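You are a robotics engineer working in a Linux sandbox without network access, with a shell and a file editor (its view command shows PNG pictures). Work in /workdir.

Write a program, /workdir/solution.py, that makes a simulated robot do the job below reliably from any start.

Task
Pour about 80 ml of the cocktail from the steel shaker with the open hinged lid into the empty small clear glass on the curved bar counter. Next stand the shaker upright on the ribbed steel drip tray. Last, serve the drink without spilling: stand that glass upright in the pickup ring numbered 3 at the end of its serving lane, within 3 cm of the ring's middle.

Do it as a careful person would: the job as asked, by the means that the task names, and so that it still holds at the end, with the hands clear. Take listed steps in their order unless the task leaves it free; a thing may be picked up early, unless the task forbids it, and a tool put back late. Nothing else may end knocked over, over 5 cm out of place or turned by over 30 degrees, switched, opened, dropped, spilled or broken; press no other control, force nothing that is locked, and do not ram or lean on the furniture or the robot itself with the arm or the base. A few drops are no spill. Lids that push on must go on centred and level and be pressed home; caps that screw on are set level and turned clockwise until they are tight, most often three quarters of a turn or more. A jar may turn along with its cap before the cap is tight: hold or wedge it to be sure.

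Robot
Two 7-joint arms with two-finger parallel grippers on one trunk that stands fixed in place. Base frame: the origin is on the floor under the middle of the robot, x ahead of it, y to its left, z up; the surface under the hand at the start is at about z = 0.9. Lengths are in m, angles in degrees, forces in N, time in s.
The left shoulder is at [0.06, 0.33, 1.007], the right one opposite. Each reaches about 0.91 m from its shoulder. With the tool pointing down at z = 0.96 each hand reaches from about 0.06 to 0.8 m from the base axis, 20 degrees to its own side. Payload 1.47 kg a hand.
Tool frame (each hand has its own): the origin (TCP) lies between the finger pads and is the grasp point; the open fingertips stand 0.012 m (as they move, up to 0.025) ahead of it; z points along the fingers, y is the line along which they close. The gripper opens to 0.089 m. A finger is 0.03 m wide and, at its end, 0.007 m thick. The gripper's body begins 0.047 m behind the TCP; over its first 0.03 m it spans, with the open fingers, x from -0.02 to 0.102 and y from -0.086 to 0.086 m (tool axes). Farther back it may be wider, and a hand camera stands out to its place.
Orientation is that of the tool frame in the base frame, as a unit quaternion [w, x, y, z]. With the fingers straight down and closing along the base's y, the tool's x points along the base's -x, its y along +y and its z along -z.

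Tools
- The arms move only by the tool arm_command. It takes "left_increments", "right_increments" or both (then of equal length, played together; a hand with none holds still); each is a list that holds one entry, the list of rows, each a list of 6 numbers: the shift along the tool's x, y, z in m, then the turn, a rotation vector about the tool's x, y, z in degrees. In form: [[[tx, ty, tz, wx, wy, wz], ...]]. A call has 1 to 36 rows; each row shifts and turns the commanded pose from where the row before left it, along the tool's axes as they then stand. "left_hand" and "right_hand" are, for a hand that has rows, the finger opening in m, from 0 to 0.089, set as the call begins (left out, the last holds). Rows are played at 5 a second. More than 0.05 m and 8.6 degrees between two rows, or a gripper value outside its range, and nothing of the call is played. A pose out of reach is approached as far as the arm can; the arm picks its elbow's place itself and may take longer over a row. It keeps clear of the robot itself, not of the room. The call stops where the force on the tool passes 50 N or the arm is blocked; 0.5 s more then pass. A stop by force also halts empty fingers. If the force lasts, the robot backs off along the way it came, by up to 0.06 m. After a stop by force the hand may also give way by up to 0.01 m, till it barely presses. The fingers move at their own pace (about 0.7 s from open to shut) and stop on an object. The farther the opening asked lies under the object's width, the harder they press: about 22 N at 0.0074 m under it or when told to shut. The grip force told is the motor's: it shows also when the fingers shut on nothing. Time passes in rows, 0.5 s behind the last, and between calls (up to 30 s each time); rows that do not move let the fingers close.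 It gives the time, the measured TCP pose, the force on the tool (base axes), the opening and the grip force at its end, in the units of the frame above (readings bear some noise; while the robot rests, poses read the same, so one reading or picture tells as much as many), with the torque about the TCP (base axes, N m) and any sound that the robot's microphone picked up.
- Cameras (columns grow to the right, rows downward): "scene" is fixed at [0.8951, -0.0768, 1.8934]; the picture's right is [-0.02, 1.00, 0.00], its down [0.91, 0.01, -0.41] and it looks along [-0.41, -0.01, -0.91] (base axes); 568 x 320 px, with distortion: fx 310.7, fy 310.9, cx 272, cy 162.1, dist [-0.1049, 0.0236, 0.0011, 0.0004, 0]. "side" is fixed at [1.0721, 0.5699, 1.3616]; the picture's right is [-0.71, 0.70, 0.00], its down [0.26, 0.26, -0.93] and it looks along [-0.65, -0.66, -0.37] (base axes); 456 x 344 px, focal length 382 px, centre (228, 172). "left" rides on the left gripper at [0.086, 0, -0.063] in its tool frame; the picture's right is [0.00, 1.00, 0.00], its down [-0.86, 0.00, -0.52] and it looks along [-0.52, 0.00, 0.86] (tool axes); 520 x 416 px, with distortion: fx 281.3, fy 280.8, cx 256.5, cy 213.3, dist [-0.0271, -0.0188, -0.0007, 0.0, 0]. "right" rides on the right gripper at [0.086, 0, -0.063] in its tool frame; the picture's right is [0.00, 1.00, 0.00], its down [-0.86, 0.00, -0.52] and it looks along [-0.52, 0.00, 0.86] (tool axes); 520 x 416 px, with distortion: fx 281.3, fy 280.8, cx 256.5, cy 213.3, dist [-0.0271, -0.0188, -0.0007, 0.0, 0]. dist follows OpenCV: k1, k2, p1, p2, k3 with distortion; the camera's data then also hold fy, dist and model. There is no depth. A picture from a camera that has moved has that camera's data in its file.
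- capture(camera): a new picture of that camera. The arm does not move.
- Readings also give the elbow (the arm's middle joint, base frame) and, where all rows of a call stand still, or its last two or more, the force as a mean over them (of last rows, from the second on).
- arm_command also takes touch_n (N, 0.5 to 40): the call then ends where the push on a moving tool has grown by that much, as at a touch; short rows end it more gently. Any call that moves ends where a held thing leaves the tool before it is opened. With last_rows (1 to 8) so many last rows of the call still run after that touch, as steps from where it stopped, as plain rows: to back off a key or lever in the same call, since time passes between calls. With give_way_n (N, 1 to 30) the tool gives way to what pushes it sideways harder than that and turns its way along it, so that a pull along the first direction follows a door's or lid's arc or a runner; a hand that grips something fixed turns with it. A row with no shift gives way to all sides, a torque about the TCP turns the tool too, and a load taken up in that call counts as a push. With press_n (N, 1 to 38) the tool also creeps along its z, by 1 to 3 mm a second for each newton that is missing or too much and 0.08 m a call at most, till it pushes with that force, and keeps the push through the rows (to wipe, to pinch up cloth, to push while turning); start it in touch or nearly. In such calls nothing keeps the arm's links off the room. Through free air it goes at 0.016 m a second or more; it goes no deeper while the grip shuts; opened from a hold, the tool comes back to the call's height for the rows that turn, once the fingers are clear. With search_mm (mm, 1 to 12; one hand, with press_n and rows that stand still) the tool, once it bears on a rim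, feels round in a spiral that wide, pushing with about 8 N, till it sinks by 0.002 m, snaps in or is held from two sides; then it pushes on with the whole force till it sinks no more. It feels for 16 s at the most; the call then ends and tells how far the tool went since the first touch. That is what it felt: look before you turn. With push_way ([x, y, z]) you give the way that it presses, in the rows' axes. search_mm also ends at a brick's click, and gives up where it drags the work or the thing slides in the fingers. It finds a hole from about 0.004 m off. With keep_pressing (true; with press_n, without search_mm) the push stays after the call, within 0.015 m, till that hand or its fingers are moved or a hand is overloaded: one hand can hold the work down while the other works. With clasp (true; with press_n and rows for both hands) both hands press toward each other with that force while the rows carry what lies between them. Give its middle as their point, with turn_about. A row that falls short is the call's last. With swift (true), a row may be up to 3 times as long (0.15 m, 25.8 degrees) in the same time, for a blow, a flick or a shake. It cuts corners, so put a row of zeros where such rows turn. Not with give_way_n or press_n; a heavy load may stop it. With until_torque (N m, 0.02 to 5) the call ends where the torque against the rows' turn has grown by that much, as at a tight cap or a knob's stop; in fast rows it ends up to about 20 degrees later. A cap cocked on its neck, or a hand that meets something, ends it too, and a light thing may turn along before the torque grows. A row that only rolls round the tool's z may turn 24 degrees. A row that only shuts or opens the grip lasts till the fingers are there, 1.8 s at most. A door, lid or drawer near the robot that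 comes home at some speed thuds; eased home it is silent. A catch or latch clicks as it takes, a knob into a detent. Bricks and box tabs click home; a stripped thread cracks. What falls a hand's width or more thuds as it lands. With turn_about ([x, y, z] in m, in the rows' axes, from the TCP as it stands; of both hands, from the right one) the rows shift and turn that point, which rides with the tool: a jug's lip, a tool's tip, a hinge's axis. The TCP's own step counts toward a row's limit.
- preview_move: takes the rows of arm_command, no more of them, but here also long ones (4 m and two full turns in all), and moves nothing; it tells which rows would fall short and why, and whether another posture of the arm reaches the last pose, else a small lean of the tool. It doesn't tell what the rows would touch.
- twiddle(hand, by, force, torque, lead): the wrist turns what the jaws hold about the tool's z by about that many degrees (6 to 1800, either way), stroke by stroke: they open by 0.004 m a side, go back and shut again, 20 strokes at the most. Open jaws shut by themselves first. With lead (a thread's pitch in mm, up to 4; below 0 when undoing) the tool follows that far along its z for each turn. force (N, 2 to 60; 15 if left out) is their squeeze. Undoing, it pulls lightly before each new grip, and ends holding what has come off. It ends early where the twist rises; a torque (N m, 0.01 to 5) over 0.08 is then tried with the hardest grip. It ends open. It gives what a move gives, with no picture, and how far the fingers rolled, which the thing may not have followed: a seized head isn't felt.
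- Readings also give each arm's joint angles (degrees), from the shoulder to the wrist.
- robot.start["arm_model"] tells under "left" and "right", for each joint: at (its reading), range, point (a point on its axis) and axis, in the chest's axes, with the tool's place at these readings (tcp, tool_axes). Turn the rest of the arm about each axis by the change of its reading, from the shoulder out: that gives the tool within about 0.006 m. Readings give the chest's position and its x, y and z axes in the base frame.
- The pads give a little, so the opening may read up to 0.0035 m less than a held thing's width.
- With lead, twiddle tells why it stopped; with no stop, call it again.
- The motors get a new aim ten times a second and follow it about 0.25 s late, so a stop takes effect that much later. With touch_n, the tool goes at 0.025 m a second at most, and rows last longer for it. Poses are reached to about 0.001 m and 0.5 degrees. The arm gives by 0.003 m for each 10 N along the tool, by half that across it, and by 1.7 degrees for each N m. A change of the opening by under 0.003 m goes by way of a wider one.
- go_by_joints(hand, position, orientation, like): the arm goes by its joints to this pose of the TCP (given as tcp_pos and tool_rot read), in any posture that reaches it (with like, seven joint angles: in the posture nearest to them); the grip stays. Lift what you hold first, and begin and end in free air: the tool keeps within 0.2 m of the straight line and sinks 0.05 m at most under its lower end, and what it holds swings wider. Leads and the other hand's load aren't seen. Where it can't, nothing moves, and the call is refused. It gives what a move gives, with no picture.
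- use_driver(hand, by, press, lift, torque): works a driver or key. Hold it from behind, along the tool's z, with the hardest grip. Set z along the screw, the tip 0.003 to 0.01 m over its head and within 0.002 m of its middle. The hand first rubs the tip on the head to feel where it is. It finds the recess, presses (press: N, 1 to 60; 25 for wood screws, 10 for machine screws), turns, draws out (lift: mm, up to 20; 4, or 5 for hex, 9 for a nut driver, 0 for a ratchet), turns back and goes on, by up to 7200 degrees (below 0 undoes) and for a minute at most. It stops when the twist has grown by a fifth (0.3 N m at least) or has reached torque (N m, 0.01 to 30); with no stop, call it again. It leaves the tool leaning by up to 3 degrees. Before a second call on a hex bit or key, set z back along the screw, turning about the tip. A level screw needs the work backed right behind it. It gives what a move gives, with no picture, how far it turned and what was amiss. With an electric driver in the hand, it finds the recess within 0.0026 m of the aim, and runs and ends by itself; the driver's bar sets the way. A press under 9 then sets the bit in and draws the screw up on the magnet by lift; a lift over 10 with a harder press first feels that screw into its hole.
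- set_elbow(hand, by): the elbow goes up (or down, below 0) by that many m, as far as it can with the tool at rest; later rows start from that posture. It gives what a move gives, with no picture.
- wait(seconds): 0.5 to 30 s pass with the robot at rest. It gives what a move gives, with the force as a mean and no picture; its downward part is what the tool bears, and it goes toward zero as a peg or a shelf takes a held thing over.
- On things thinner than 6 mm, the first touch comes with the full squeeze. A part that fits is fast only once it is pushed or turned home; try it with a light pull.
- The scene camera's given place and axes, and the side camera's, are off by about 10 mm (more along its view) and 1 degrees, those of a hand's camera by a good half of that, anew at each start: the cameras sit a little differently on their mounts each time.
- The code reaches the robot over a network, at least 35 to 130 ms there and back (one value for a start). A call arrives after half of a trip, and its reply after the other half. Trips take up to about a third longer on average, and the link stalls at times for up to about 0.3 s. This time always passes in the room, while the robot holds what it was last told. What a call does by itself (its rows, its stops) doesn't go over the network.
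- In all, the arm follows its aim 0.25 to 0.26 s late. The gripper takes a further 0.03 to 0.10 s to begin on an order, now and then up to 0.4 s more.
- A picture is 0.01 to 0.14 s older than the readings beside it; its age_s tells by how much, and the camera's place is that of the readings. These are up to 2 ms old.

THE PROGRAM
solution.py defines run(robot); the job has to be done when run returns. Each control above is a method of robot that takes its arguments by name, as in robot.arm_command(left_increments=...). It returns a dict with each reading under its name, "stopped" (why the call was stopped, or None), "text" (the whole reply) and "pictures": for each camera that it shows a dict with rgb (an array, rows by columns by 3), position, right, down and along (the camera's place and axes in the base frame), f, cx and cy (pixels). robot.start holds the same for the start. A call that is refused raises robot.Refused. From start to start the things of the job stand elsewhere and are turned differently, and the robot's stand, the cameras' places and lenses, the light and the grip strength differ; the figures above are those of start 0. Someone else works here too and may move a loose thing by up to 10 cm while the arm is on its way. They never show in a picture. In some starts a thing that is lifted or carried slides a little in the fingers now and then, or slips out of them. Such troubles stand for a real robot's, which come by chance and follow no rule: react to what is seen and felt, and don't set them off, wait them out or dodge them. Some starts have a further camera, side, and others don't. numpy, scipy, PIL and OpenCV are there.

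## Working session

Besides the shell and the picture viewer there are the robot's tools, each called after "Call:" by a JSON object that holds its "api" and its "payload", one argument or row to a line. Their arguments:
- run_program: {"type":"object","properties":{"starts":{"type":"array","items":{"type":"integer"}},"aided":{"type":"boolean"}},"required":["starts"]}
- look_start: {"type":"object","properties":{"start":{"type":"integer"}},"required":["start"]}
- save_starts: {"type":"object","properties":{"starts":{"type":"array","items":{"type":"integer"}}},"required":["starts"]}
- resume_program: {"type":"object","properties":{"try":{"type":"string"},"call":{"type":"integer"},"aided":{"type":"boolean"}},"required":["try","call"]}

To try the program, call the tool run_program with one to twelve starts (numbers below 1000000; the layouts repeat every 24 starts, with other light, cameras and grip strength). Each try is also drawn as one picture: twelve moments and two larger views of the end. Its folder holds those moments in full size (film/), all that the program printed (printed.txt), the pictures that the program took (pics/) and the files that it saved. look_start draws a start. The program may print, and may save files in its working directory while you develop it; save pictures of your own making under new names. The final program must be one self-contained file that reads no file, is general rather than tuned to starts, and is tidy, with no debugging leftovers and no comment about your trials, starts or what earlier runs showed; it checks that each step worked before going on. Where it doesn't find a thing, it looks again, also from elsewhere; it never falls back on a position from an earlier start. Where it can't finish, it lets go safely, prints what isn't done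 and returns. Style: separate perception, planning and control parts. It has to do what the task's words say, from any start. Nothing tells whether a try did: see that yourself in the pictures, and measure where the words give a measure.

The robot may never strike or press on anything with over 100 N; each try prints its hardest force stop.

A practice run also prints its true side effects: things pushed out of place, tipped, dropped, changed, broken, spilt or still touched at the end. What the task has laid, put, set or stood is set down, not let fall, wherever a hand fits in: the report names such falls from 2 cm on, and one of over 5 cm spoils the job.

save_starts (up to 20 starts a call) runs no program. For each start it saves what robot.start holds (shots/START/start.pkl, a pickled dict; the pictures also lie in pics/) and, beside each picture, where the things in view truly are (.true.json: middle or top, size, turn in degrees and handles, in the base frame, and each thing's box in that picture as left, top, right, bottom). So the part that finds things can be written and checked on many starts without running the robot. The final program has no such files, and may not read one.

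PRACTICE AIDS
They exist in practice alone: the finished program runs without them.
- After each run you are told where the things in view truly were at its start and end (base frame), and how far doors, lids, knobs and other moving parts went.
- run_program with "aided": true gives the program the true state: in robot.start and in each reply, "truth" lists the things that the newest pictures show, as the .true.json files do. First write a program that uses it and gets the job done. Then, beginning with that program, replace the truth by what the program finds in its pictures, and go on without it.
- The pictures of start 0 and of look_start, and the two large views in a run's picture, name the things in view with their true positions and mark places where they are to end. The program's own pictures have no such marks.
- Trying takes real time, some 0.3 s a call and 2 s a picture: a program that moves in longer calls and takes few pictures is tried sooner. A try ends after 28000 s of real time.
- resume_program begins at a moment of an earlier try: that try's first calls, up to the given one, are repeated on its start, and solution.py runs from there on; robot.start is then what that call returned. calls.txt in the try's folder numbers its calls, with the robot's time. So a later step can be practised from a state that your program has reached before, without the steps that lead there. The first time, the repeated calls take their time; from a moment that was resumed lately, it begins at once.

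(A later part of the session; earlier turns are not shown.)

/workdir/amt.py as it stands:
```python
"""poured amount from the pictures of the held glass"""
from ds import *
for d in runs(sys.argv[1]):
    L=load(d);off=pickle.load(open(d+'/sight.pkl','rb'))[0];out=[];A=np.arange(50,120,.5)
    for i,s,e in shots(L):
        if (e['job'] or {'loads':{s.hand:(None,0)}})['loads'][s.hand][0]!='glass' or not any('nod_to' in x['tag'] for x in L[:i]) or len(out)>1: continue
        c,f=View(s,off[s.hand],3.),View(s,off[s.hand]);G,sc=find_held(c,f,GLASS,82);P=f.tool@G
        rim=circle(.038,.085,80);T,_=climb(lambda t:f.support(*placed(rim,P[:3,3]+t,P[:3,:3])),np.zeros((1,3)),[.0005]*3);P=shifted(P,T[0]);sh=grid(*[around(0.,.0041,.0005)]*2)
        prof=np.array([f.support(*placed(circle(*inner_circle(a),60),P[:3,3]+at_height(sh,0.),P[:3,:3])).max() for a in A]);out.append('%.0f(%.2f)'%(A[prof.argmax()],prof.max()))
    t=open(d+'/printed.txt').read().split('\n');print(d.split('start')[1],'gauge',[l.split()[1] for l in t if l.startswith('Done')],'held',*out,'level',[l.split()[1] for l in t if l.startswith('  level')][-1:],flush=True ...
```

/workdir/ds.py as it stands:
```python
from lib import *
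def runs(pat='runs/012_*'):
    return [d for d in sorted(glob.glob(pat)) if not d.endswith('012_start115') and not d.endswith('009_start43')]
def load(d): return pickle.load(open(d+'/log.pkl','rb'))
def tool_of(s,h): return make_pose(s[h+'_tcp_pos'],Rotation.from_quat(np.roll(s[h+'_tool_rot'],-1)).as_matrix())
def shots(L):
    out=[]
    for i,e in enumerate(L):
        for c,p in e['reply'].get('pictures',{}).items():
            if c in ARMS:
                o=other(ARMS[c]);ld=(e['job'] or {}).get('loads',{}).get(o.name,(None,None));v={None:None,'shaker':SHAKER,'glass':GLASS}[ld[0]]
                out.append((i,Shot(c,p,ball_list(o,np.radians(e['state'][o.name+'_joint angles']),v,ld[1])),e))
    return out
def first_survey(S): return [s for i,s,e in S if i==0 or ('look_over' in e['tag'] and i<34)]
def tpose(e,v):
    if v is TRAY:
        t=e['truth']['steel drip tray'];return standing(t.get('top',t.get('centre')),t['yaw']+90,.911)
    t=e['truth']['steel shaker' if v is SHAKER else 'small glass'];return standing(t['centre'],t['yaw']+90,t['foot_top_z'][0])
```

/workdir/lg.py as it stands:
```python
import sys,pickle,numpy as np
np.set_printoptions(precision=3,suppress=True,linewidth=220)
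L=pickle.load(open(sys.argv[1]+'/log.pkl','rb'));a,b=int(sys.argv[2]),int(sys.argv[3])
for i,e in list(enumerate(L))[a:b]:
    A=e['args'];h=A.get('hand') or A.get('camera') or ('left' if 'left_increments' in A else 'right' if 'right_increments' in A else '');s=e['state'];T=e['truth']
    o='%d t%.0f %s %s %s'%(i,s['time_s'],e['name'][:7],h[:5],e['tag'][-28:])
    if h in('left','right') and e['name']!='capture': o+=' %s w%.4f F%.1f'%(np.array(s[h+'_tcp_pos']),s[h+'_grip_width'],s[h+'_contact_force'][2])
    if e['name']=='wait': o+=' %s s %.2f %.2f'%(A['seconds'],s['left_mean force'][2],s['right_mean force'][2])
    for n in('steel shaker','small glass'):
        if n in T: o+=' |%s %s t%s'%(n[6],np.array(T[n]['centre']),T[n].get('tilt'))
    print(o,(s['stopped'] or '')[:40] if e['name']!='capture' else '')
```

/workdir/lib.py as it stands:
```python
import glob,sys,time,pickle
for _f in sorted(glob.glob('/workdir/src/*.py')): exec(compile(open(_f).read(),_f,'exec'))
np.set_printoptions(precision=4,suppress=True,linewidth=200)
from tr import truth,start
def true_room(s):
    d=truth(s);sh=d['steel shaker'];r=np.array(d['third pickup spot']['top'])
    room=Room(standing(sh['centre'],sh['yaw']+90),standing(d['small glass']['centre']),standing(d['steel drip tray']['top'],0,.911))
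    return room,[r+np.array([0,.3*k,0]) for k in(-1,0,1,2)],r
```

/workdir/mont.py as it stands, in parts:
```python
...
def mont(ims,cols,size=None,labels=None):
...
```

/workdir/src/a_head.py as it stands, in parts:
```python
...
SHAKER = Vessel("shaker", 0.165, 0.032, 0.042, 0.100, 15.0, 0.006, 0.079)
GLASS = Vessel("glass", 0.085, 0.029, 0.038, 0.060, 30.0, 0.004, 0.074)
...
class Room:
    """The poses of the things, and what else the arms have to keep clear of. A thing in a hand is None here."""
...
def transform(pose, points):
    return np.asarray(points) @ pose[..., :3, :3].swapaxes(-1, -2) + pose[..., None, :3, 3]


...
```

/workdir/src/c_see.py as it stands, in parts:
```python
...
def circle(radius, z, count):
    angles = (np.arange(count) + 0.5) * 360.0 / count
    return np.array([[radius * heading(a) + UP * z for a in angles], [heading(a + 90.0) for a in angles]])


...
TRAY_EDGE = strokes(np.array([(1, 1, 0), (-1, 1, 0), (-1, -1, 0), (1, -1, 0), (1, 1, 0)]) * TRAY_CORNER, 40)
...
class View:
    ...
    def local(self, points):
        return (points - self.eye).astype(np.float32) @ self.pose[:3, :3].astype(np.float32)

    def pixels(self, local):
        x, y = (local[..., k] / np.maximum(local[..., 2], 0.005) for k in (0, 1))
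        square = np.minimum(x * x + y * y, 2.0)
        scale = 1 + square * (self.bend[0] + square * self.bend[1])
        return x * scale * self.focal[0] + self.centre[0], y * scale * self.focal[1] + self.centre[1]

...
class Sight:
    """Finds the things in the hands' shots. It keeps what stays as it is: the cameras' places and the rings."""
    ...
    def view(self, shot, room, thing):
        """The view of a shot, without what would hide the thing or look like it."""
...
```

Call:
{"api": "run_program", "payload": {
  "starts": [300,301,302,303,304,305,306,307,308,309,310,311]
}}

```text
start 300: the program ran to its end; ended at 638 s after 174 calls; force stops 0; side effects: none; picture: runs/017_start300/film.png
truly, at the start (base frame, m): steel shaker middle [0.793, -0.012, 0.983], turned 22.0 degrees; small glass middle [0.775, -0.267, 0.943], turned -102.0 degrees; steel drip tray top [0.612, -0.21, 0.91], turned -90.0 degrees; third pickup spot top [0.792, 0.074, 0.9], turned 174.0 degrees
truly, at the end (base frame, m): steel shaker middle [0.607, -0.208, 0.994], turned -14.0 degrees; small glass middle [0.792, 0.077, 0.943], turned -45.0 degrees; steel drip tray top [0.612, -0.21, 0.91], turned -90.0 degrees; third pickup spot top [0.792, 0.074, 0.9], turned 174.0 degrees
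truly, parts that move: shaker lid turns from 0 (shut) to 120 (open) degrees: 115.2 at the start, 110.8 to 117.2 on the way, 111.2 at the end
  score 25 survey 2.44
  score 25 survey 2.14
  score 25 survey 1.96
  score 25 survey 0.86
t=30 call 26 step glass right  [0.62 0.06 0.9 ] m 0.033
  find 29 glass score 0.09 shift 2
t=130 call 56 step shaker right pours [ 0.609 -0.208  0.911] m 0.020
  gauge w0 360: expected 38, weighed 18 -> 19
  gauge w0 360: expected 48, weighed 57 -> 56
  level 54.2 -> 54.9 (bias -0.7)
  gauge w0 360: expected 67, weighed 67 -> 67
  level 66.2 -> 66.8 (bias -0.6)
  gauge w0 360: expected 73, weighed 74 -> 74
  level 72.0 -> 73.0 (bias -0.8)
  gauge w0 360: expected 77, weighed 79 -> 78
  level 74.0 -> 76.2 (bias -1.4)
  gauge w0 360: expected 80, weighed 77 -> 78
  level 76.1 -> 77.6 (bias -1.3)
  find 125 tray score -0.04 shift 119
t=551 call 138 step glass left  [0.795 0.076 0.9  ] m 0.040
Done: 78 ml served.
sim 638 s, real 2095 s, cpu 146 s, 175 calls

start 301: the program ran to its end; ended at 475 s after 134 calls; force stops 0; side effects: none; picture: runs/017_start301/film.png
truly, at the start (base frame, m): steel shaker middle [0.427, 0.145, 0.983], turned -110.0 degrees; small glass middle [0.734, 0.068, 0.943], turned -117.0 degrees; steel drip tray top [0.51, -0.209, 0.91], turned -90.0 degrees; third pickup spot top [0.792, 0.274, 0.9], turned 174.0 degrees; shaker lid middle [0.494, 0.121, 1.112], turned to 115.2 degrees (shut 0.0, open 120.0); steel drip tray middle [0.51, -0.209, 0.905], turned -90.0 degrees
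truly, at the end (base frame, m): steel shaker middle [0.51, -0.19, 0.994], turned -109.0 degrees; small glass middle [0.799, 0.27, 0.943], turned -120.0 degrees; steel drip tray top [0.51, -0.209, 0.91], turned -90.0 degrees; third pickup spot top [0.792, 0.274, 0.9], turned 174.0 degrees
truly, parts that move: shaker lid turns from 0 (shut) to 120 (open) degrees: 115.2 at the start, 113.4 to 117.2 on the way, 113.9 at the end
  score 25 survey 2.18
  score 25 survey 1.31
  score 25 survey 2.56
  score 25 survey 2.03
t=29 call 26 step shaker right pours [ 0.508 -0.196  0.911] m 0.020
  gauge w0 362: expected 38, weighed 40 -> 40
  level 47.1 -> 43.2 (bias 3.3)
  gauge w0 363: expected 61, weighed 64 -> 63
  level 70.5 -> 65.8 (bias 4.1)
  gauge w0 363: expected 73, weighed 74 -> 73
  level 77.3 -> 73.3 (bias 4.0)
  gauge w0 363: expected 77, weighed 82 -> 80
  level 78.3 -> 76.7 (bias 2.8)
t=389 call 96 step glass left  [0.798 0.271 0.9  ] m 0.044
Done: 77 ml served.
sim 475 s, real 1955 s, cpu 100 s, 135 calls

start 302: the program ran to its end; ended at 583 s after 155 calls; force stops 0; side effects: none; picture: runs/017_start302/film.png
truly, at the start (base frame, m): steel shaker middle [0.405, -0.044, 0.983], turned 83.0 degrees; small glass middle [0.777, 0.001, 0.943], turned 171.0 degrees; steel drip tray top [0.51, -0.291, 0.91], turned -90.0 degrees; third pickup spot top [0.792, 0.124, 0.9], turned 174.0 degrees; shaker lid middle [0.335, -0.035, 1.112], turned to 115.2 degrees (shut 0.0, open 120.0); steel drip tray middle [0.51, -0.291, 0.905], turned -90.0 degrees
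truly, at the end (base frame, m): steel shaker middle [0.508, -0.279, 0.994], turned 99.0 degrees; small glass middle [0.798, 0.123, 0.943], turned 179.0 degrees; steel drip tray top [0.51, -0.291, 0.91], turned -90.0 degrees; third pickup spot top [0.792, 0.124, 0.9], turned 174.0 degrees; shaker lid middle [0.441, -0.29, 1.124], turned to 111.5 degrees (shut 0.0, open 120.0)
truly, parts that move: shaker lid turns from 0 (shut) to 120 (open) degrees: 115.2 at the start, 109.8 to 116.9 on the way, 111.5 at the end
  score 26 survey 1.71
  score 26 survey 1.09
  score 26 survey 1.17
  score 26 survey 2.12
t=29 call 27 step shaker left pours [ 0.514 -0.284  0.911] m 0.020
  find 63 glass score 0.06 shift 1
  gauge w0 358: expected 38, weighed 15 -> 17
  gauge w0 358: expected 47, weighed 60 -> 59
  LOW 75 level 0.17
  gauge w0 358: expected 69, weighed 63 -> 65
  LOW 80 level 0.17
  gauge w0 358: expected 72, weighed 67 -> 69
  LOW 85 level 0.16
  gauge w0 358: expected 74, weighed 72 -> 73
  LOW 90 level 0.16
  gauge w0 358: expected 77, weighed 76 -> 76
  LOW 95 level 0.13
  gauge w0 358: expected 80, weighed 79 -> 79
  LOW 100 level 0.13
t=499 call 120 step glass left  [0.798 0.121 0.9  ] m 0.044
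Done: 79 ml served.
sim 583 s, real 2015 s, cpu 114 s, 156 calls

start 303: the program ran to its end; ended at 471 s after 136 calls; force stops 0; side effects: none; picture: runs/017_start303/film.png
truly, at the start (base frame, m): steel shaker middle [0.537, 0.175, 0.983], turned 0.0 degrees; small glass middle [0.728, -0.081, 0.943], turned -144.0 degrees; steel drip tray top [0.51, -0.274, 0.91], turned -90.0 degrees; third pickup spot top [0.792, 0.124, 0.9], turned 174.0 degrees; shaker lid middle [0.537, 0.246, 1.112], turned to 115.2 degrees (shut 0.0, open 120.0); steel drip tray middle [0.51, -0.274, 0.905], turned -90.0 degrees
truly, at the end (base frame, m): steel shaker middle [0.507, -0.27, 0.994], turned -75.0 degrees; small glass middle [0.798, 0.124, 0.943], turned -128.0 degrees; steel drip tray top [0.51, -0.274, 0.91], turned -90.0 degrees; third pickup spot top [0.792, 0.124, 0.9], turned 174.0 degrees; shaker lid middle [0.575, -0.252, 1.123], turned to 114.7 degrees (shut 0.0, open 120.0)
truly, parts that move: shaker lid turns from 0 (shut) to 120 (open) degrees: 115.2 at the start, 114.2 to 116.7 on the way, 114.7 at the end
  score 26 survey 2.00
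  score 26 survey 1.79
  score 26 survey 1.42
  score 26 survey 2.29
t=28 call 27 step shaker right pours [ 0.507 -0.272  0.911] m 0.020
  gauge w0 359: expected 38, weighed 28 -> 29
  gauge w0 359: expected 53, weighed 56 -> 56
  level 55.0 -> 55.3 (bias -0.2)
  gauge w0 358: expected 67, weighed 73 -> 71
  level 73.8 -> 73.2 (bias 0.0)
  gauge w0 358: expected 77, weighed 80 -> 79
  level 78.0 -> 78.5 (bias -0.4)
t=380 call 99 step glass left  [0.798 0.124 0.9  ] m 0.044
Done: 79 ml served.
sim 471 s, real 1669 s, cpu 113 s, 137 calls

start 304: the program ran to its end; ended at 555 s after 151 calls; force stops 0; side effects: none; picture: runs/017_start304/film.png
truly, at the start (base frame, m): steel shaker middle [0.618, 0.337, 0.983], turned -59.0 degrees; small glass middle [0.833, 0.161, 0.943], turned -155.0 degrees; steel drip tray top [0.46, -0.105, 0.91], turned -90.0 degrees; third pickup spot top [0.742, 0.324, 0.9], turned 174.0 degrees; steel drip tray middle [0.46, -0.105, 0.905], turned -90.0 degrees
truly, at the end (base frame, m): steel shaker middle [0.466, -0.099, 0.994], turned -146.0 degrees; small glass middle [0.753, 0.324, 0.943], turned -164.0 degrees; steel drip tray top [0.46, -0.105, 0.91], turned -90.0 degrees; third pickup spot top [0.742, 0.324, 0.9], turned 174.0 degrees
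truly, parts that move: shaker lid turns from 0 (shut) to 120 (open) degrees: 115.2 at the start, 115.2 to 117.2 on the way, 117.2 at the end
  score 25 survey 1.88
  score 25 survey 1.64
  score 25 survey 1.15
  score 25 survey 1.69
t=28 call 26 step shaker left pours [ 0.461 -0.102  0.911] m 0.020
  gauge w0 366: expected 38, weighed 8 -> 10
  LOW 68 level 0.09
  gauge w0 366: expected 44, weighed 28 -> 29
  gauge w0 366: expected 53, weighed 74 -> 71
  level 64.9 -> 68.1 (bias -2.7)
  gauge w0 365: expected 74, weighed 74 -> 74
  level 70.3 -> 73.4 (bias -2.9)
  gauge w0 365: expected 77, weighed 77 -> 77
  level 72.1 -> 75.8 (bias -3.2)
  gauge w0 365: expected 80, weighed 77 -> 78
  level 73.6 -> 77.2 (bias -3.2)
t=467 call 112 step glass left  [0.753 0.324 0.9  ] m 0.044
Done: 77 ml served.
sim 555 s, real 2070 s, cpu 100 s, 152 calls

start 305: the program ran to its end; ended at 578 s after 152 calls; force stops 0; side effects: none; picture: runs/017_start305/film.png
truly, at the start (base frame, m): steel shaker middle [0.532, 0.064, 0.983], turned 142.0 degrees; small glass middle [0.583, -0.365, 0.943], turned 67.0 degrees; steel drip tray top [0.377, -0.21, 0.91], turned -90.0 degrees; third pickup spot top [0.792, 0.074, 0.9], turned 174.0 degrees; shaker lid middle [0.489, 0.008, 1.112], turned to 115.2 degrees (shut 0.0, open 120.0); steel drip tray middle [0.377, -0.21, 0.905], turned -90.0 degrees
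truly, at the end (base frame, m): steel shaker middle [0.378, -0.21, 0.994], turned 136.0 degrees; small glass middle [0.797, 0.076, 0.943], turned 119.0 degrees; steel drip tray top [0.377, -0.21, 0.91], turned -90.0 degrees; third pickup spot top [0.792, 0.074, 0.9], turned 174.0 degrees; shaker lid middle [0.33, -0.259, 1.124], turned to 112.1 degrees (shut 0.0, open 120.0)
truly, parts that move: shaker lid turns from 0 (shut) to 120 (open) degrees: 115.2 at the start, 111.5 to 117.3 on the way, 112.1 at the end
  score 26 survey 1.56
  score 26 survey 1.74
  score 26 survey 2.25
  score 26 survey 1.23
t=30 call 27 step shaker left pours [ 0.379 -0.21   0.911] m 0.020
JOINTS off 55 [-78.  78. 101.  55. -16. 108. -80.] [ -1. -10. -16.   1.  15.  -2.  -8.]
  gauge w0 361: expected 38, weighed 50 -> 49
  level 57.8 -> 53.4 (bias 3.7)
  gauge w0 363: expected 66, weighed 58 -> 60
  level 63.9 -> 59.6 (bias 4.4)
  gauge w0 362: expected 69, weighed 71 -> 70
  level 72.5 -> 69.0 (bias 3.9)
  gauge w0 363: expected 74, weighed 64 -> 68
  LOW 85 level 0.19
  gauge w0 363: expected 74, weighed 70 -> 71
  level 78.4 -> 72.8 (bias 5.1)
  gauge w0 363: expected 77, weighed 80 -> 79
  level 85.8 -> 80.1 (bias 5.2)
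  find 107 tray score 0.10 shift 10
t=479 call 117 step glass left  [0.798 0.076 0.9  ] m 0.028
Done: 80 ml served.
sim 578 s, real 1992 s, cpu 116 s, 153 calls

start 306: the program ran to its end; ended at 538 s after 160 calls; force stops 0; side effects: none; picture: runs/017_start306/film.png
truly, at the start (base frame, m): steel shaker middle [0.485, -0.02, 0.983], turned -62.0 degrees; small glass middle [0.889, -0.244, 0.943], turned 147.0 degrees; steel drip tray top [0.51, -0.299, 0.91], turned -90.0 degrees; third pickup spot top [0.792, 0.074, 0.9], turned 174.0 degrees; shaker lid middle [0.547, 0.014, 1.112], turned to 115.2 degrees (shut 0.0, open 120.0)
truly, at the end (base frame, m): steel shaker middle [0.508, -0.3, 0.994], turned -152.0 degrees; small glass middle [0.799, 0.069, 0.943], turned -161.0 degrees; steel drip tray top [0.51, -0.299, 0.91], turned -90.0 degrees; third pickup spot top [0.792, 0.074, 0.9], turned 174.0 degrees; shaker lid middle [0.541, -0.363, 1.123], turned to 115.6 degrees (shut 0.0, open 120.0)
truly, parts that move: shaker lid turns from 0 (shut) to 120 (open) degrees: 115.2 at the start, 115 to 116.9 on the way, 115.6 at the end
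  score 26 survey 1.93
  score 26 survey 1.68
  score 26 survey 3.03
  LOW 26 survey 0.36
  score 49 survey 3.15
  score 49 survey 2.40
  score 49 survey 3.89
  score 49 survey 1.02
t=87 call 50 step shaker right pours [ 0.509 -0.3    0.911] m 0.020
  gauge w0 362: expected 38, weighed 41 -> 41
  level 38.0 -> 39.6 (bias -1.3)
  gauge w0 362: expected 59, weighed 64 -> 63
  level 63.6 -> 64.4 (bias -1.1)
  gauge w0 362: expected 72, weighed 75 -> 74
  level 72.2 -> 73.9 (bias -1.5)
  gauge w0 362: expected 78, weighed 78 -> 78
  level 80.2 -> 80.3 (bias -1.0)
t=448 call 121 step glass right  [0.798 0.07  0.9  ] m 0.032
Done: 80 ml served.
sim 538 s, real 1921 s, cpu 154 s, 161 calls

start 307: the program ran to its end; ended at 530 s after 158 calls; force stops 0; side effects: none; picture: runs/017_start307/film.png
truly, at the start (base frame, m): steel shaker middle [0.415, 0.298, 0.983], turned -177.0 degrees; small glass middle [0.708, -0.092, 0.943], turned 163.0 degrees; steel drip tray top [0.454, -0.16, 0.91], turned -90.0 degrees; third pickup spot top [0.792, 0.124, 0.9], turned 174.0 degrees; shaker lid middle [0.419, 0.228, 1.112], turned to 114.2 degrees (shut 0.0, open 120.0); steel drip tray middle [0.454, -0.16, 0.905], turned -90.0 degrees
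truly, at the end (base frame, m): steel shaker middle [0.454, -0.161, 0.994], turned -132.0 degrees; small glass middle [0.803, 0.123, 0.943], turned -179.0 degrees; steel drip tray top [0.454, -0.16, 0.91], turned -90.0 degrees; third pickup spot top [0.792, 0.124, 0.9], turned 174.0 degrees
truly, parts that move: shaker lid turns from 0 (shut) to 120 (open) degrees: 114.2 at the start, 114.2 to 117.7 on the way, 117.7 at the end
  score 25 survey 2.09
  score 25 survey 0.52
  score 25 survey 0.66
  score 25 survey 2.20
t=30 call 26 step shaker left pours [ 0.455 -0.158  0.911] m 0.020
Setback: the glass has been moved.
t=101 call 47 step shaker left pours [ 0.455 -0.158  0.911] m 0.020
JOINTS off 68 [-63.  80.  95.  57.  -4.  87. -80.] [  5. -19. -35.  -1.  35.   5. -16.]
  find 69 glass score 0.09 shift 44
  gauge w0 361: expected 38, weighed 49 -> 48
  level 45.5 -> 46.8 (bias -1.1)
  gauge w0 360: expected 63, weighed 67 -> 66
  level 61.7 -> 64.2 (bias -2.1)
  gauge w0 360: expected 72, weighed 75 -> 74
  level 74.6 -> 75.9 (bias -1.9)
  gauge w0 360: expected 80, weighed 80 -> 80
  level 78.7 -> 80.2 (bias -1.7)
t=440 call 121 step glass left  [0.804 0.123 0.9  ] m 0.044
Done: 80 ml served.
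sim 530 s, real 1900 s, cpu 124 s, 159 calls

start 308: the program ran to its end; ended at 447 s after 128 calls; force stops 0; side effects: none; picture: runs/017_start308/film.png
truly, at the start (base frame, m): steel shaker middle [0.722, -0.085, 0.983], turned 156.0 degrees; small glass middle [0.74, -0.275, 0.943], turned 127.0 degrees; steel drip tray top [0.51, -0.285, 0.91], turned -90.0 degrees; third pickup spot top [0.792, 0.124, 0.9], turned 174.0 degrees; steel drip tray middle [0.51, -0.285, 0.905], turned -90.0 degrees; shaker lid middle [0.693, -0.15, 1.112], turned to 115.2 degrees (shut 0.0, open 120.0)
truly, at the end (base frame, m): steel shaker middle [0.511, -0.284, 0.994], turned -156.0 degrees; small glass middle [0.801, 0.123, 0.943], turned -146.0 degrees; steel drip tray top [0.51, -0.285, 0.91], turned -90.0 degrees; third pickup spot top [0.792, 0.124, 0.9], turned 174.0 degrees; shaker lid middle [0.539, -0.349, 1.123], turned to 114.7 degrees (shut 0.0, open 120.0)
truly, parts that move: shaker lid turns from 0 (shut) to 120 (open) degrees: 115.2 at the start, 113.9 to 116.8 on the way, 114.7 at the end
  score 25 survey 1.92
  score 25 survey 1.97
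  score 25 survey 2.11
  score 25 survey 1.26
t=27 call 26 step shaker right pours [ 0.51  -0.283  0.911] m 0.020
  gauge w0 357: expected 38, weighed 48 -> 47
  level 55.0 -> 50.9 (bias 3.5)
  gauge w0 357: expected 65, weighed 76 -> 73
  level 79.2 -> 75.3 (bias 3.4)
  gauge w0 358: expected 79, weighed 78 -> 79
  level 80.2 -> 77.6 (bias 3.1)
t=348 call 90 step glass right  [0.801 0.124 0.9  ] m 0.031
Done: 78 ml served.
sim 447 s, real 1644 s, cpu 103 s, 129 calls

start 309: the program ran to its end; ended at 578 s after 171 calls; force stops 0; side effects: none; picture: runs/017_start309/film.png
truly, at the start (base frame, m): steel shaker middle [0.641, 0.167, 0.983], turned 136.0 degrees; small glass middle [0.884, -0.15, 0.943], turned 119.0 degrees; steel drip tray top [0.51, -0.282, 0.91], turned -90.0 degrees; third pickup spot top [0.792, 0.074, 0.9], turned 174.0 degrees; shaker lid middle [0.592, 0.116, 1.112], turned to 115.2 degrees (shut 0.0, open 120.0)
truly, at the end (base frame, m): steel shaker middle [0.51, -0.28, 0.994], turned 110.0 degrees; small glass middle [0.794, 0.073, 0.943], turned 162.0 degrees; steel drip tray top [0.51, -0.282, 0.91], turned -90.0 degrees; third pickup spot top [0.792, 0.074, 0.9], turned 174.0 degrees; shaker lid middle [0.445, -0.303, 1.124], turned to 112.5 degrees (shut 0.0, open 120.0)
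truly, parts that move: shaker lid turns from 0 (shut) to 120 (open) degrees: 115.2 at the start, 111.8 to 116.7 on the way, 112.5 at the end
  score 25 survey 2.12
  score 25 survey 1.67
  score 25 survey 2.15
  score 25 survey 1.70
t=30 call 26 step glass right  [0.68 0.   0.9 ] m 0.044
t=125 call 56 step shaker left pours [ 0.512 -0.279  0.911] m 0.020
  gauge w0 356: expected 38, weighed 64 -> 62
  level 67.3 -> 64.5 (bias 2.4)
  gauge w0 357: expected 72, weighed 63 -> 66
  level 70.8 -> 66.5 (bias 4.0)
  gauge w0 357: expected 73, weighed 73 -> 73
  level 74.5 -> 71.6 (bias 3.5)
  gauge w0 357: expected 76, weighed 76 -> 76
  level 77.3 -> 74.6 (bias 3.2)
  gauge w0 357: expected 79, weighed 78 -> 78
  level 79.2 -> 76.8 (bias 3.0)
t=497 call 136 step glass left  [0.795 0.073 0.9  ] m 0.044
Done: 77 ml served.
sim 578 s, real 2108 s, cpu 132 s, 172 calls

start 310: the program ran to its end; ended at 488 s after 157 calls; force stops 0; side effects: none; picture: runs/017_start310/film.png
truly, at the start (base frame, m): steel shaker middle [0.559, 0.106, 0.983], turned -94.0 degrees; small glass middle [0.907, -0.173, 0.943], turned -101.0 degrees; steel drip tray top [0.691, -0.31, 0.91], turned -90.0 degrees; third pickup spot top [0.792, -0.026, 0.9], turned 174.0 degrees
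truly, at the end (base frame, m): steel shaker middle [0.692, -0.306, 0.994], turned -127.0 degrees; small glass middle [0.793, -0.024, 0.943], turned -76.0 degrees; steel drip tray top [0.691, -0.31, 0.91], turned -90.0 degrees; third pickup spot top [0.792, -0.026, 0.9], turned 174.0 degrees
truly, parts that move: shaker lid turns from 0 (shut) to 120 (open) degrees: 115.2 at the start, 115.2 to 120 on the way, 119 at the end
  score 25 survey 2.39
  score 25 survey 1.32
  score 25 survey 3.66
  score 25 survey 1.62
t=30 call 26 step shaker right pours [ 0.689 -0.306  0.911] m 0.020
Setback: the shaker has slid in the fingers.
t=106 call 51 step shaker right pours [ 0.689 -0.306  0.911] m 0.020
  gauge w0 363: expected 38, weighed 28 -> 29
  LOW 85 level 0.20
  gauge w0 363: expected 53, weighed 57 -> 56
  LOW 90 level 0.09
  gauge w0 363: expected 68, weighed 82 -> 79
  LOW 95 level 0.17
JOINTS off 99 [ 50.  25. -36.  71.   2.  19.   2.] [-58.   4.  84.  -5. -65.  13.  32.]
  find 104 tray score 0.05 shift 44
  find 110 tray score 0.24 shift 43
t=404 call 120 step glass right  [ 0.792 -0.025  0.9  ] m 0.026
Done: 79 ml served.
sim 488 s, real 1814 s, cpu 107 s, 158 calls

start 311: the program ran to its end; ended at 445 s after 132 calls; force stops 0; side effects: none; picture: runs/017_start311/film.png
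truly, at the start (base frame, m): steel shaker middle [0.701, 0.093, 0.983], turned -171.0 degrees; small glass middle [0.493, -0.011, 0.943], turned -55.0 degrees; steel drip tray top [0.473, -0.16, 0.91], turned -90.0 degrees; third pickup spot top [0.792, 0.124, 0.9], turned 174.0 degrees; steel drip tray middle [0.473, -0.16, 0.905], turned -90.0 degrees; shaker lid middle [0.712, 0.023, 1.112], turned to 115.2 degrees (shut 0.0, open 120.0)
truly, at the end (base frame, m): steel shaker middle [0.474, -0.162, 0.994], turned -179.0 degrees; small glass middle [0.797, 0.121, 0.943], turned -52.0 degrees; steel drip tray top [0.473, -0.16, 0.91], turned -90.0 degrees; third pickup spot top [0.792, 0.124, 0.9], turned 174.0 degrees; shaker lid middle [0.476, -0.232, 1.123], turned to 114.5 degrees (shut 0.0, open 120.0)
truly, parts that move: shaker lid turns from 0 (shut) to 120 (open) degrees: 115.2 at the start, 114 to 116.6 on the way, 114.5 at the end
  score 26 survey 2.34
  score 26 survey 2.40
  score 26 survey 3.48
  score 26 survey 1.37
t=29 call 27 step shaker left pours [ 0.474 -0.162  0.911] m 0.020
  gauge w0 360: expected 38, weighed 29 -> 30
  LOW 66 level 0.17
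  gauge w0 360: expected 54, weighed 51 -> 51
  LOW 71 level 0.14
  gauge w0 360: expected 65, weighed 83 -> 79
  LOW 76 level 0.11
JOINTS off 85 [-57.  74. 103.  46. -12. 122. -80.] [ -0. -12. -26.   1.  21.  -1. -12.]
t=354 call 96 step glass left  [0.798 0.121 0.9  ] m 0.033
Done: 79 ml served.
sim 445 s, real 1680 s, cpu 108 s, 133 calls
```

```bash
cd /workdir && export OMP_NUM_THREADS=1; cat > q8.py <<'E'
"""findings drawn: python q8.py RUN name i0 i1"""
from ds import *;from cam import gam;from mont import *
d,name,a,b=sys.argv[1],sys.argv[2],int(sys.argv[3]),int(sys.argv[4])
L=load(d);S={i:s for i,s,e in shots(L)};z=Sight();z.offsets,z.rings,z.ring=pickle.load(open(d+'/sight.pkl','rb'));SC=pickle.load(open(d+'/scores.pkl','rb'));ims=[];lab=[]
for i,t,sc,_,P in SC:
    if t==name and a<=i<=b:
        f=z.view(S[i],Room(),None);im=gam(f.rgb).copy();im[f.depth<np.linalg.norm(f.eye-P[:3,3]),1]//=2
        pts=TRAY_EDGE[0] if name=='tray' else np.vstack([circle(v.rim_radius,v.height,20)[0] for v in [{'glass':GLASS,'shaker':SHAKER}[name]]]+[circle(.029,0,12)[0]])
        for u,v in zip(*f.pixels(f.local(transform(P,pts)))):
            if abs(u)<2000 and abs(v)<2000: cv2.circle(im,(int(u),int(v)),1,(0,0,255),-1)
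        ims.append(im);lab.append('%d %.2f'%(i,sc));print(i,S[i].hand,L[i]['tag'][-30:],'%.2f'%sc,P[:3,3])
cv2.imwrite('v/a.png',mont(ims[:12],3,labels=lab[:12]))
E
python q8.py runs/017_start307 glass 26 90; python amt.py 'runs/017_*'
```

```text
34 left _p>approach>confirm>shot 0.14 [ 0.7205 -0.1039  0.9   ]
36 left _p>approach>confirm>shot 0.17 [ 0.7199 -0.1033  0.9   ]
38 left _p>approach>confirm>shot 0.17 [ 0.7154 -0.1059  0.9   ]
40 left _p>approach>confirm>shot 0.20 [ 0.7205 -0.1088  0.9   ]
42 left _p>approach>confirm>shot 0.22 [ 0.7231 -0.1133  0.9   ]
44 left _p>approach>confirm>shot 0.23 [ 0.7266 -0.122   0.9   ]
47 left _p>approach>confirm>shot 0.11 [ 0.7227 -0.107   0.9   ]
49 left _p>approach>confirm>shot 0.12 [ 0.7234 -0.1057  0.9   ]
51 left _p>approach>confirm>shot 0.14 [ 0.7197 -0.1076  0.9   ]
53 left _p>approach>confirm>shot 0.27 [ 0.7218 -0.1111  0.9   ]
55 left _p>approach>confirm>shot 0.31 [ 0.7231 -0.1138  0.9   ]
57 left _p>approach>confirm>shot 0.41 [ 0.7272 -0.1226  0.9   ]
59 left _p>approach>confirm>shot 0.38 [ 0.7272 -0.1209  0.9   ]
69 right _p>pour>watch>shot 0.09 [ 0.7093 -0.0812  0.9   ]
73 right _p>pour>watch>shot 0.23 [ 0.713  -0.0812  0.9   ]
75 right _p>pour>watch>shot 0.24 [ 0.713  -0.0877  0.9   ]
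81 right _p>pour>has_moved>shot 0.23 [ 0.713  -0.0889  0.9   ]
83 right pour>tip>has_moved>shot 0.24 [ 0.713  -0.0889  0.9   ]
300 gauge ['78'] held 78(0.74) 79(0.81) level ['76.1']
301 gauge ['77'] held 71(1.04) 71(0.95) level ['78.3']
302 gauge ['79'] held 80(0.89) 80(0.82) level []
303 gauge ['79'] held 82(0.99) 80(0.89) level ['78.0']
304 gauge ['77'] held 70(0.87) 76(0.76) level ['73.6']
305 gauge ['80'] held 74(0.70) 74(0.91) level ['85.8']
306 gauge ['80'] held 78(0.86) 83(0.85) level ['80.2']
307 gauge ['80'] held 78(0.98) 78(0.90) level ['78.7']
308 gauge ['78'] held 80(0.95) 85(0.88) level ['80.2']
309 gauge ['77'] held 78(1.00) 84(0.88) level ['79.2']
310 gauge ['79'] held 80(0.83) 78(0.85) level []
311 gauge ['79'] held 80(0.67) 82(0.93) level []
```

View /workdir/v/a.png

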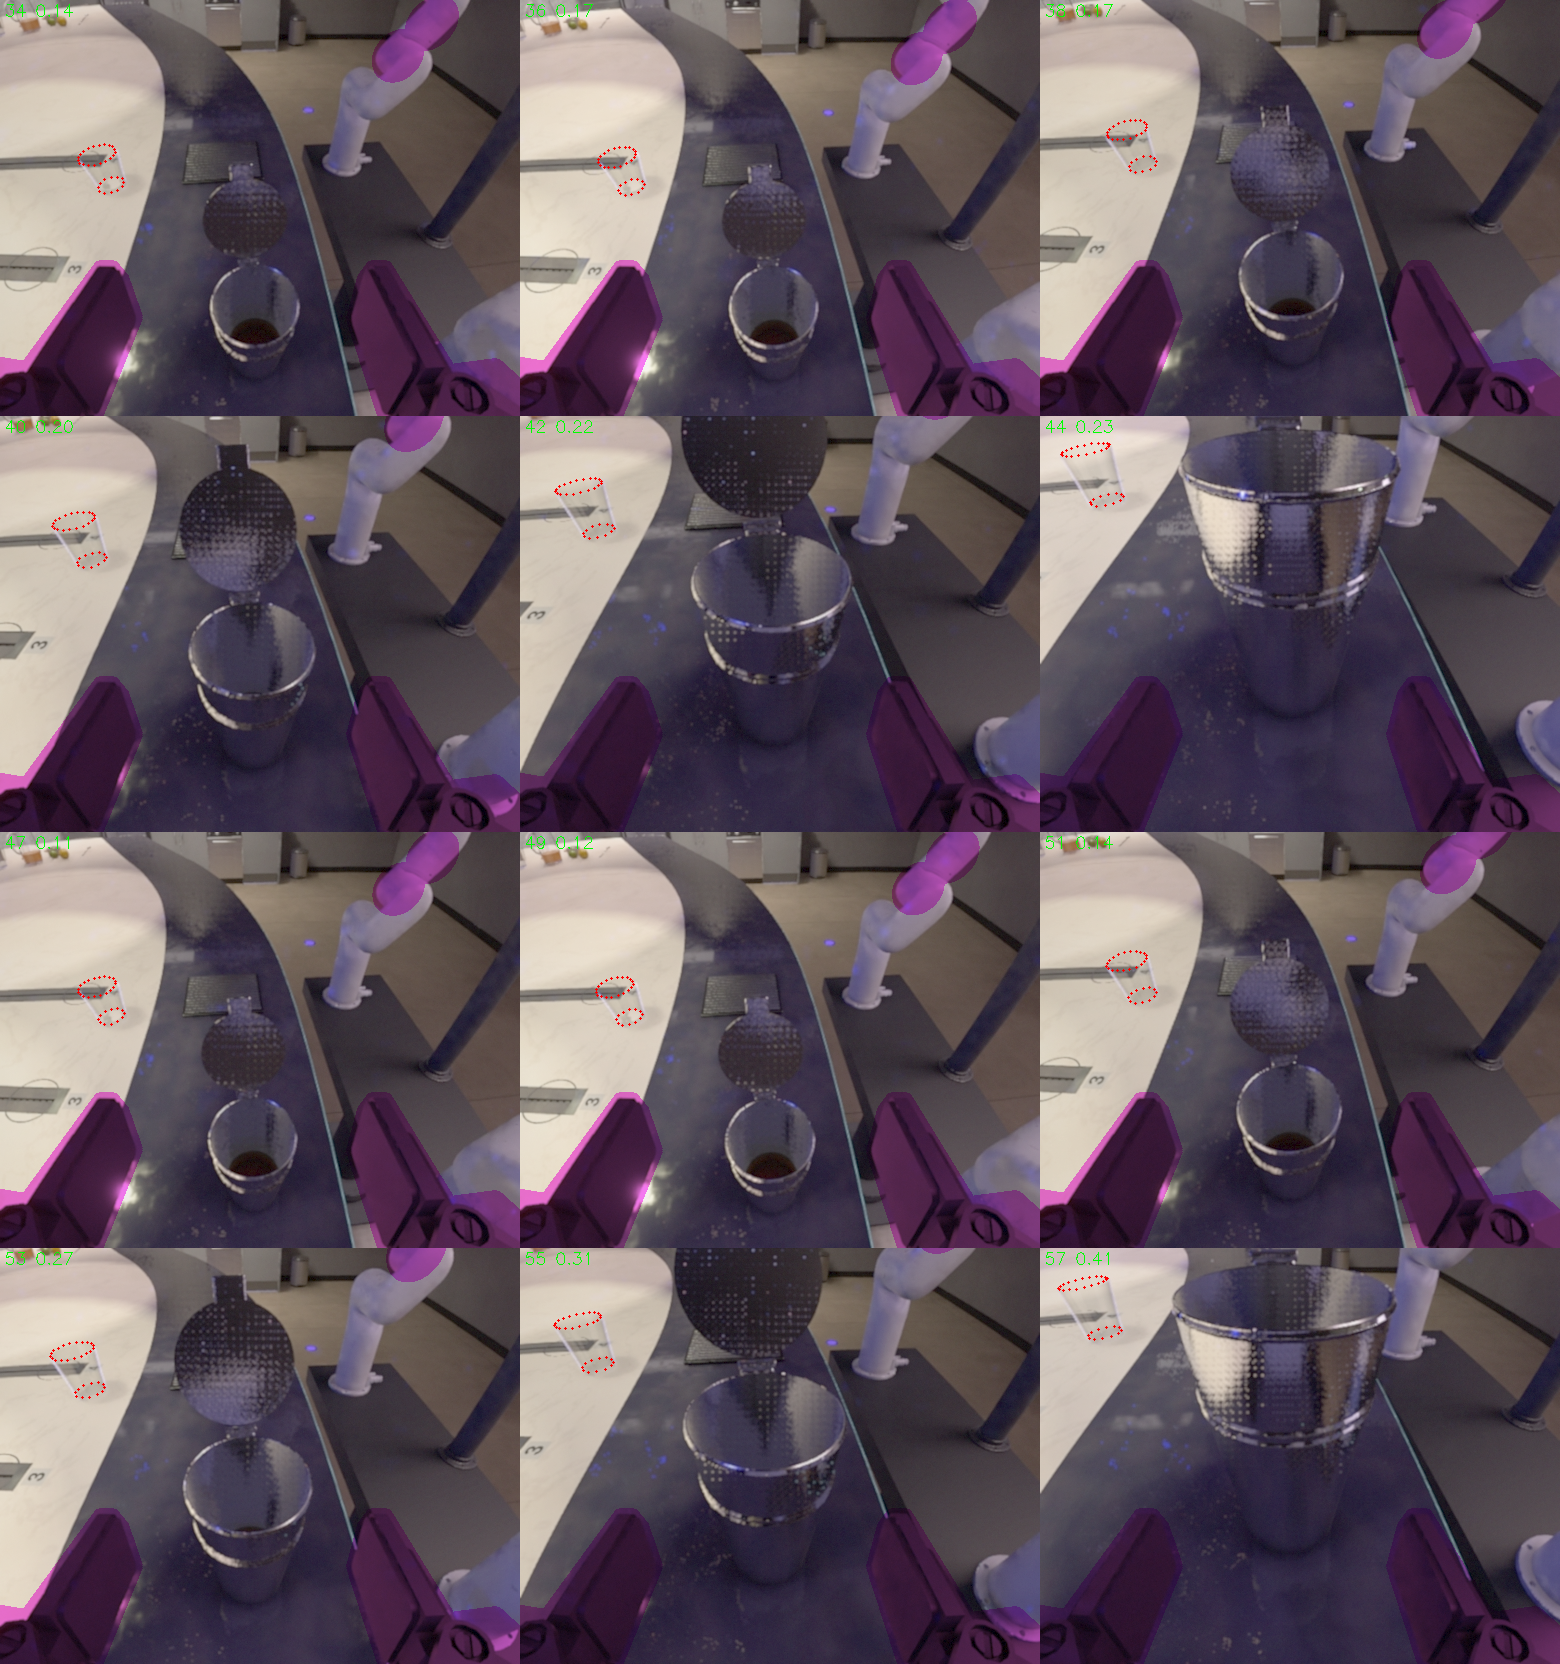

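```bash
cd /workdir && export OMP_NUM_THREADS=1 && python q8.py runs/017_start310 tray 0 200; cp v/a.png v/b.png; python q8.py runs/017_start300 tray 0 200; cp v/a.png v/c.png; python q8.py runs/017_start305 tray 0 200; python - <<'E'
import cv2,numpy as np
I=[cv2.imread('v/%s.png'%n) for n in 'bca'];w=max(i.shape[1] for i in I)
cv2.imwrite('v/a.png',np.vstack([np.pad(i,((0,0),(0,w-i.shape[1]),(0,0))) for i in I]))
E
python lg.py runs/017_start310 96 114;python lg.py runs/017_start300 118 130
```

```text
104 left _p>carry>watch>shot 0.05 [ 0.7325 -0.301   0.911 ]
110 left _p>carry>watch>shot 0.24 [ 0.6895 -0.306   0.911 ]
114 left _p>carry>has_moved>shot 0.34 [ 0.6895 -0.305   0.911 ]
125 left _p>carry>watch>shot -0.04 [ 0.7275 -0.203   0.911 ]
128 left _p>carry>watch>shot 0.30 [ 0.609  -0.2045  0.911 ]
132 left _p>carry>has_moved>shot 0.24 [ 0.6075 -0.2     0.911 ]
104 right _p>carry>watch>shot 0.15 [ 0.3745 -0.2015  0.911 ]
107 right _p>carry>watch>shot 0.10 [ 0.374 -0.218  0.911]
111 right _p>carry>has_moved>shot 0.29 [ 0.374  -0.2055  0.911 ]
96 t356 arm_com right pour>tip>tip_to>move [ 0.881 -0.287  1.046] w0.0785 F-2.9 
97 t360 arm_com right pour>tip>tip_to>move [ 0.878 -0.311  1.036] w0.0785 F-2.7 
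98 t360 capture right ur>check_grip>seen_grip>shot 
99 t367 go_by_j left watch>try_transit>go_through [0.762 0.047 1.312] w0.0890 F-0.1 
100 t369 go_by_j left watch>try_transit>go_through [ 0.757 -0.021  1.229] w0.0890 F-0.9 
101 t370 go_by_j left watch>try_transit>go_through [ 0.717 -0.057  1.147] w0.0890 F-0.1 
102 t372 go_by_j left watch>try_transit>go_through [ 0.652 -0.051  1.088] w0.0890 F0.3 
103 t373 go_by_j left watch>try_transit>go_through [ 0.578 -0.014  1.067] w0.0890 F0.0 
104 t373 capture left _p>carry>watch>shot 
105 t375 go_by_j left watch>try_transit>go_through [ 0.708 -0.022  1.076] w0.0890 F-0.3 
106 t377 go_by_j left watch>try_transit>go_through [0.794 0.008 1.061] w0.0890 F0.7 
107 t378 go_by_j left watch>try_transit>go_through [0.813 0.022 1.027] w0.0890 F0.7 
108 t379 go_by_j left watch>try_transit>go_through [ 0.769 -0.009  1.035] w0.0890 F-0.8 
109 t380 go_by_j left watch>try_transit>go_through [ 0.695 -0.037  1.134] w0.0890 F0.5 
110 t380 capture left _p>carry>watch>shot 
111 t383 arm_com right carry>carry>move [ 0.878 -0.312  1.035] w0.0785 F-2.3 
112 t391 arm_com right carry>carry>move [ 0.683 -0.307  1.038] w0.0785 F-3.0 
113 t391 capture right ry>check_grip>seen_grip>shot 
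118 t477 wait  pour>tip>add_portion>weigh 6.0 s -0.02 -2.68 
119 t502 wait  pour>tip>add_portion>weigh 25.0 s 0.00 -2.78 
120 t502 capture left _p>pour>tip>shot 
121 t508 arm_com right pour>tip>tip_to>move [0.496 0.077 1.04 ] w0.0778 F-3.1 
122 t512 arm_com right pour>tip>tip_to>move [0.476 0.083 1.029] w0.0776 F-2.1 
123 t512 capture right ur>check_grip>seen_grip>shot 
124 t519 go_by_j left watch>try_transit>go_through [0.611 0.204 1.137] w0.0888 F0.3 
125 t519 capture left _p>carry>watch>shot 
126 t521 go_by_j left watch>try_transit>go_through [0.619 0.177 1.162] w0.0888 F0.1 
127 t522 go_by_j left watch>try_transit>go_through [0.612 0.143 1.223] w0.0888 F-0.4 
128 t522 capture left _p>carry>watch>shot 
129 t525 arm_com right carry>carry>move [0.476 0.083 1.029] w0.0783 F-2.8 
```

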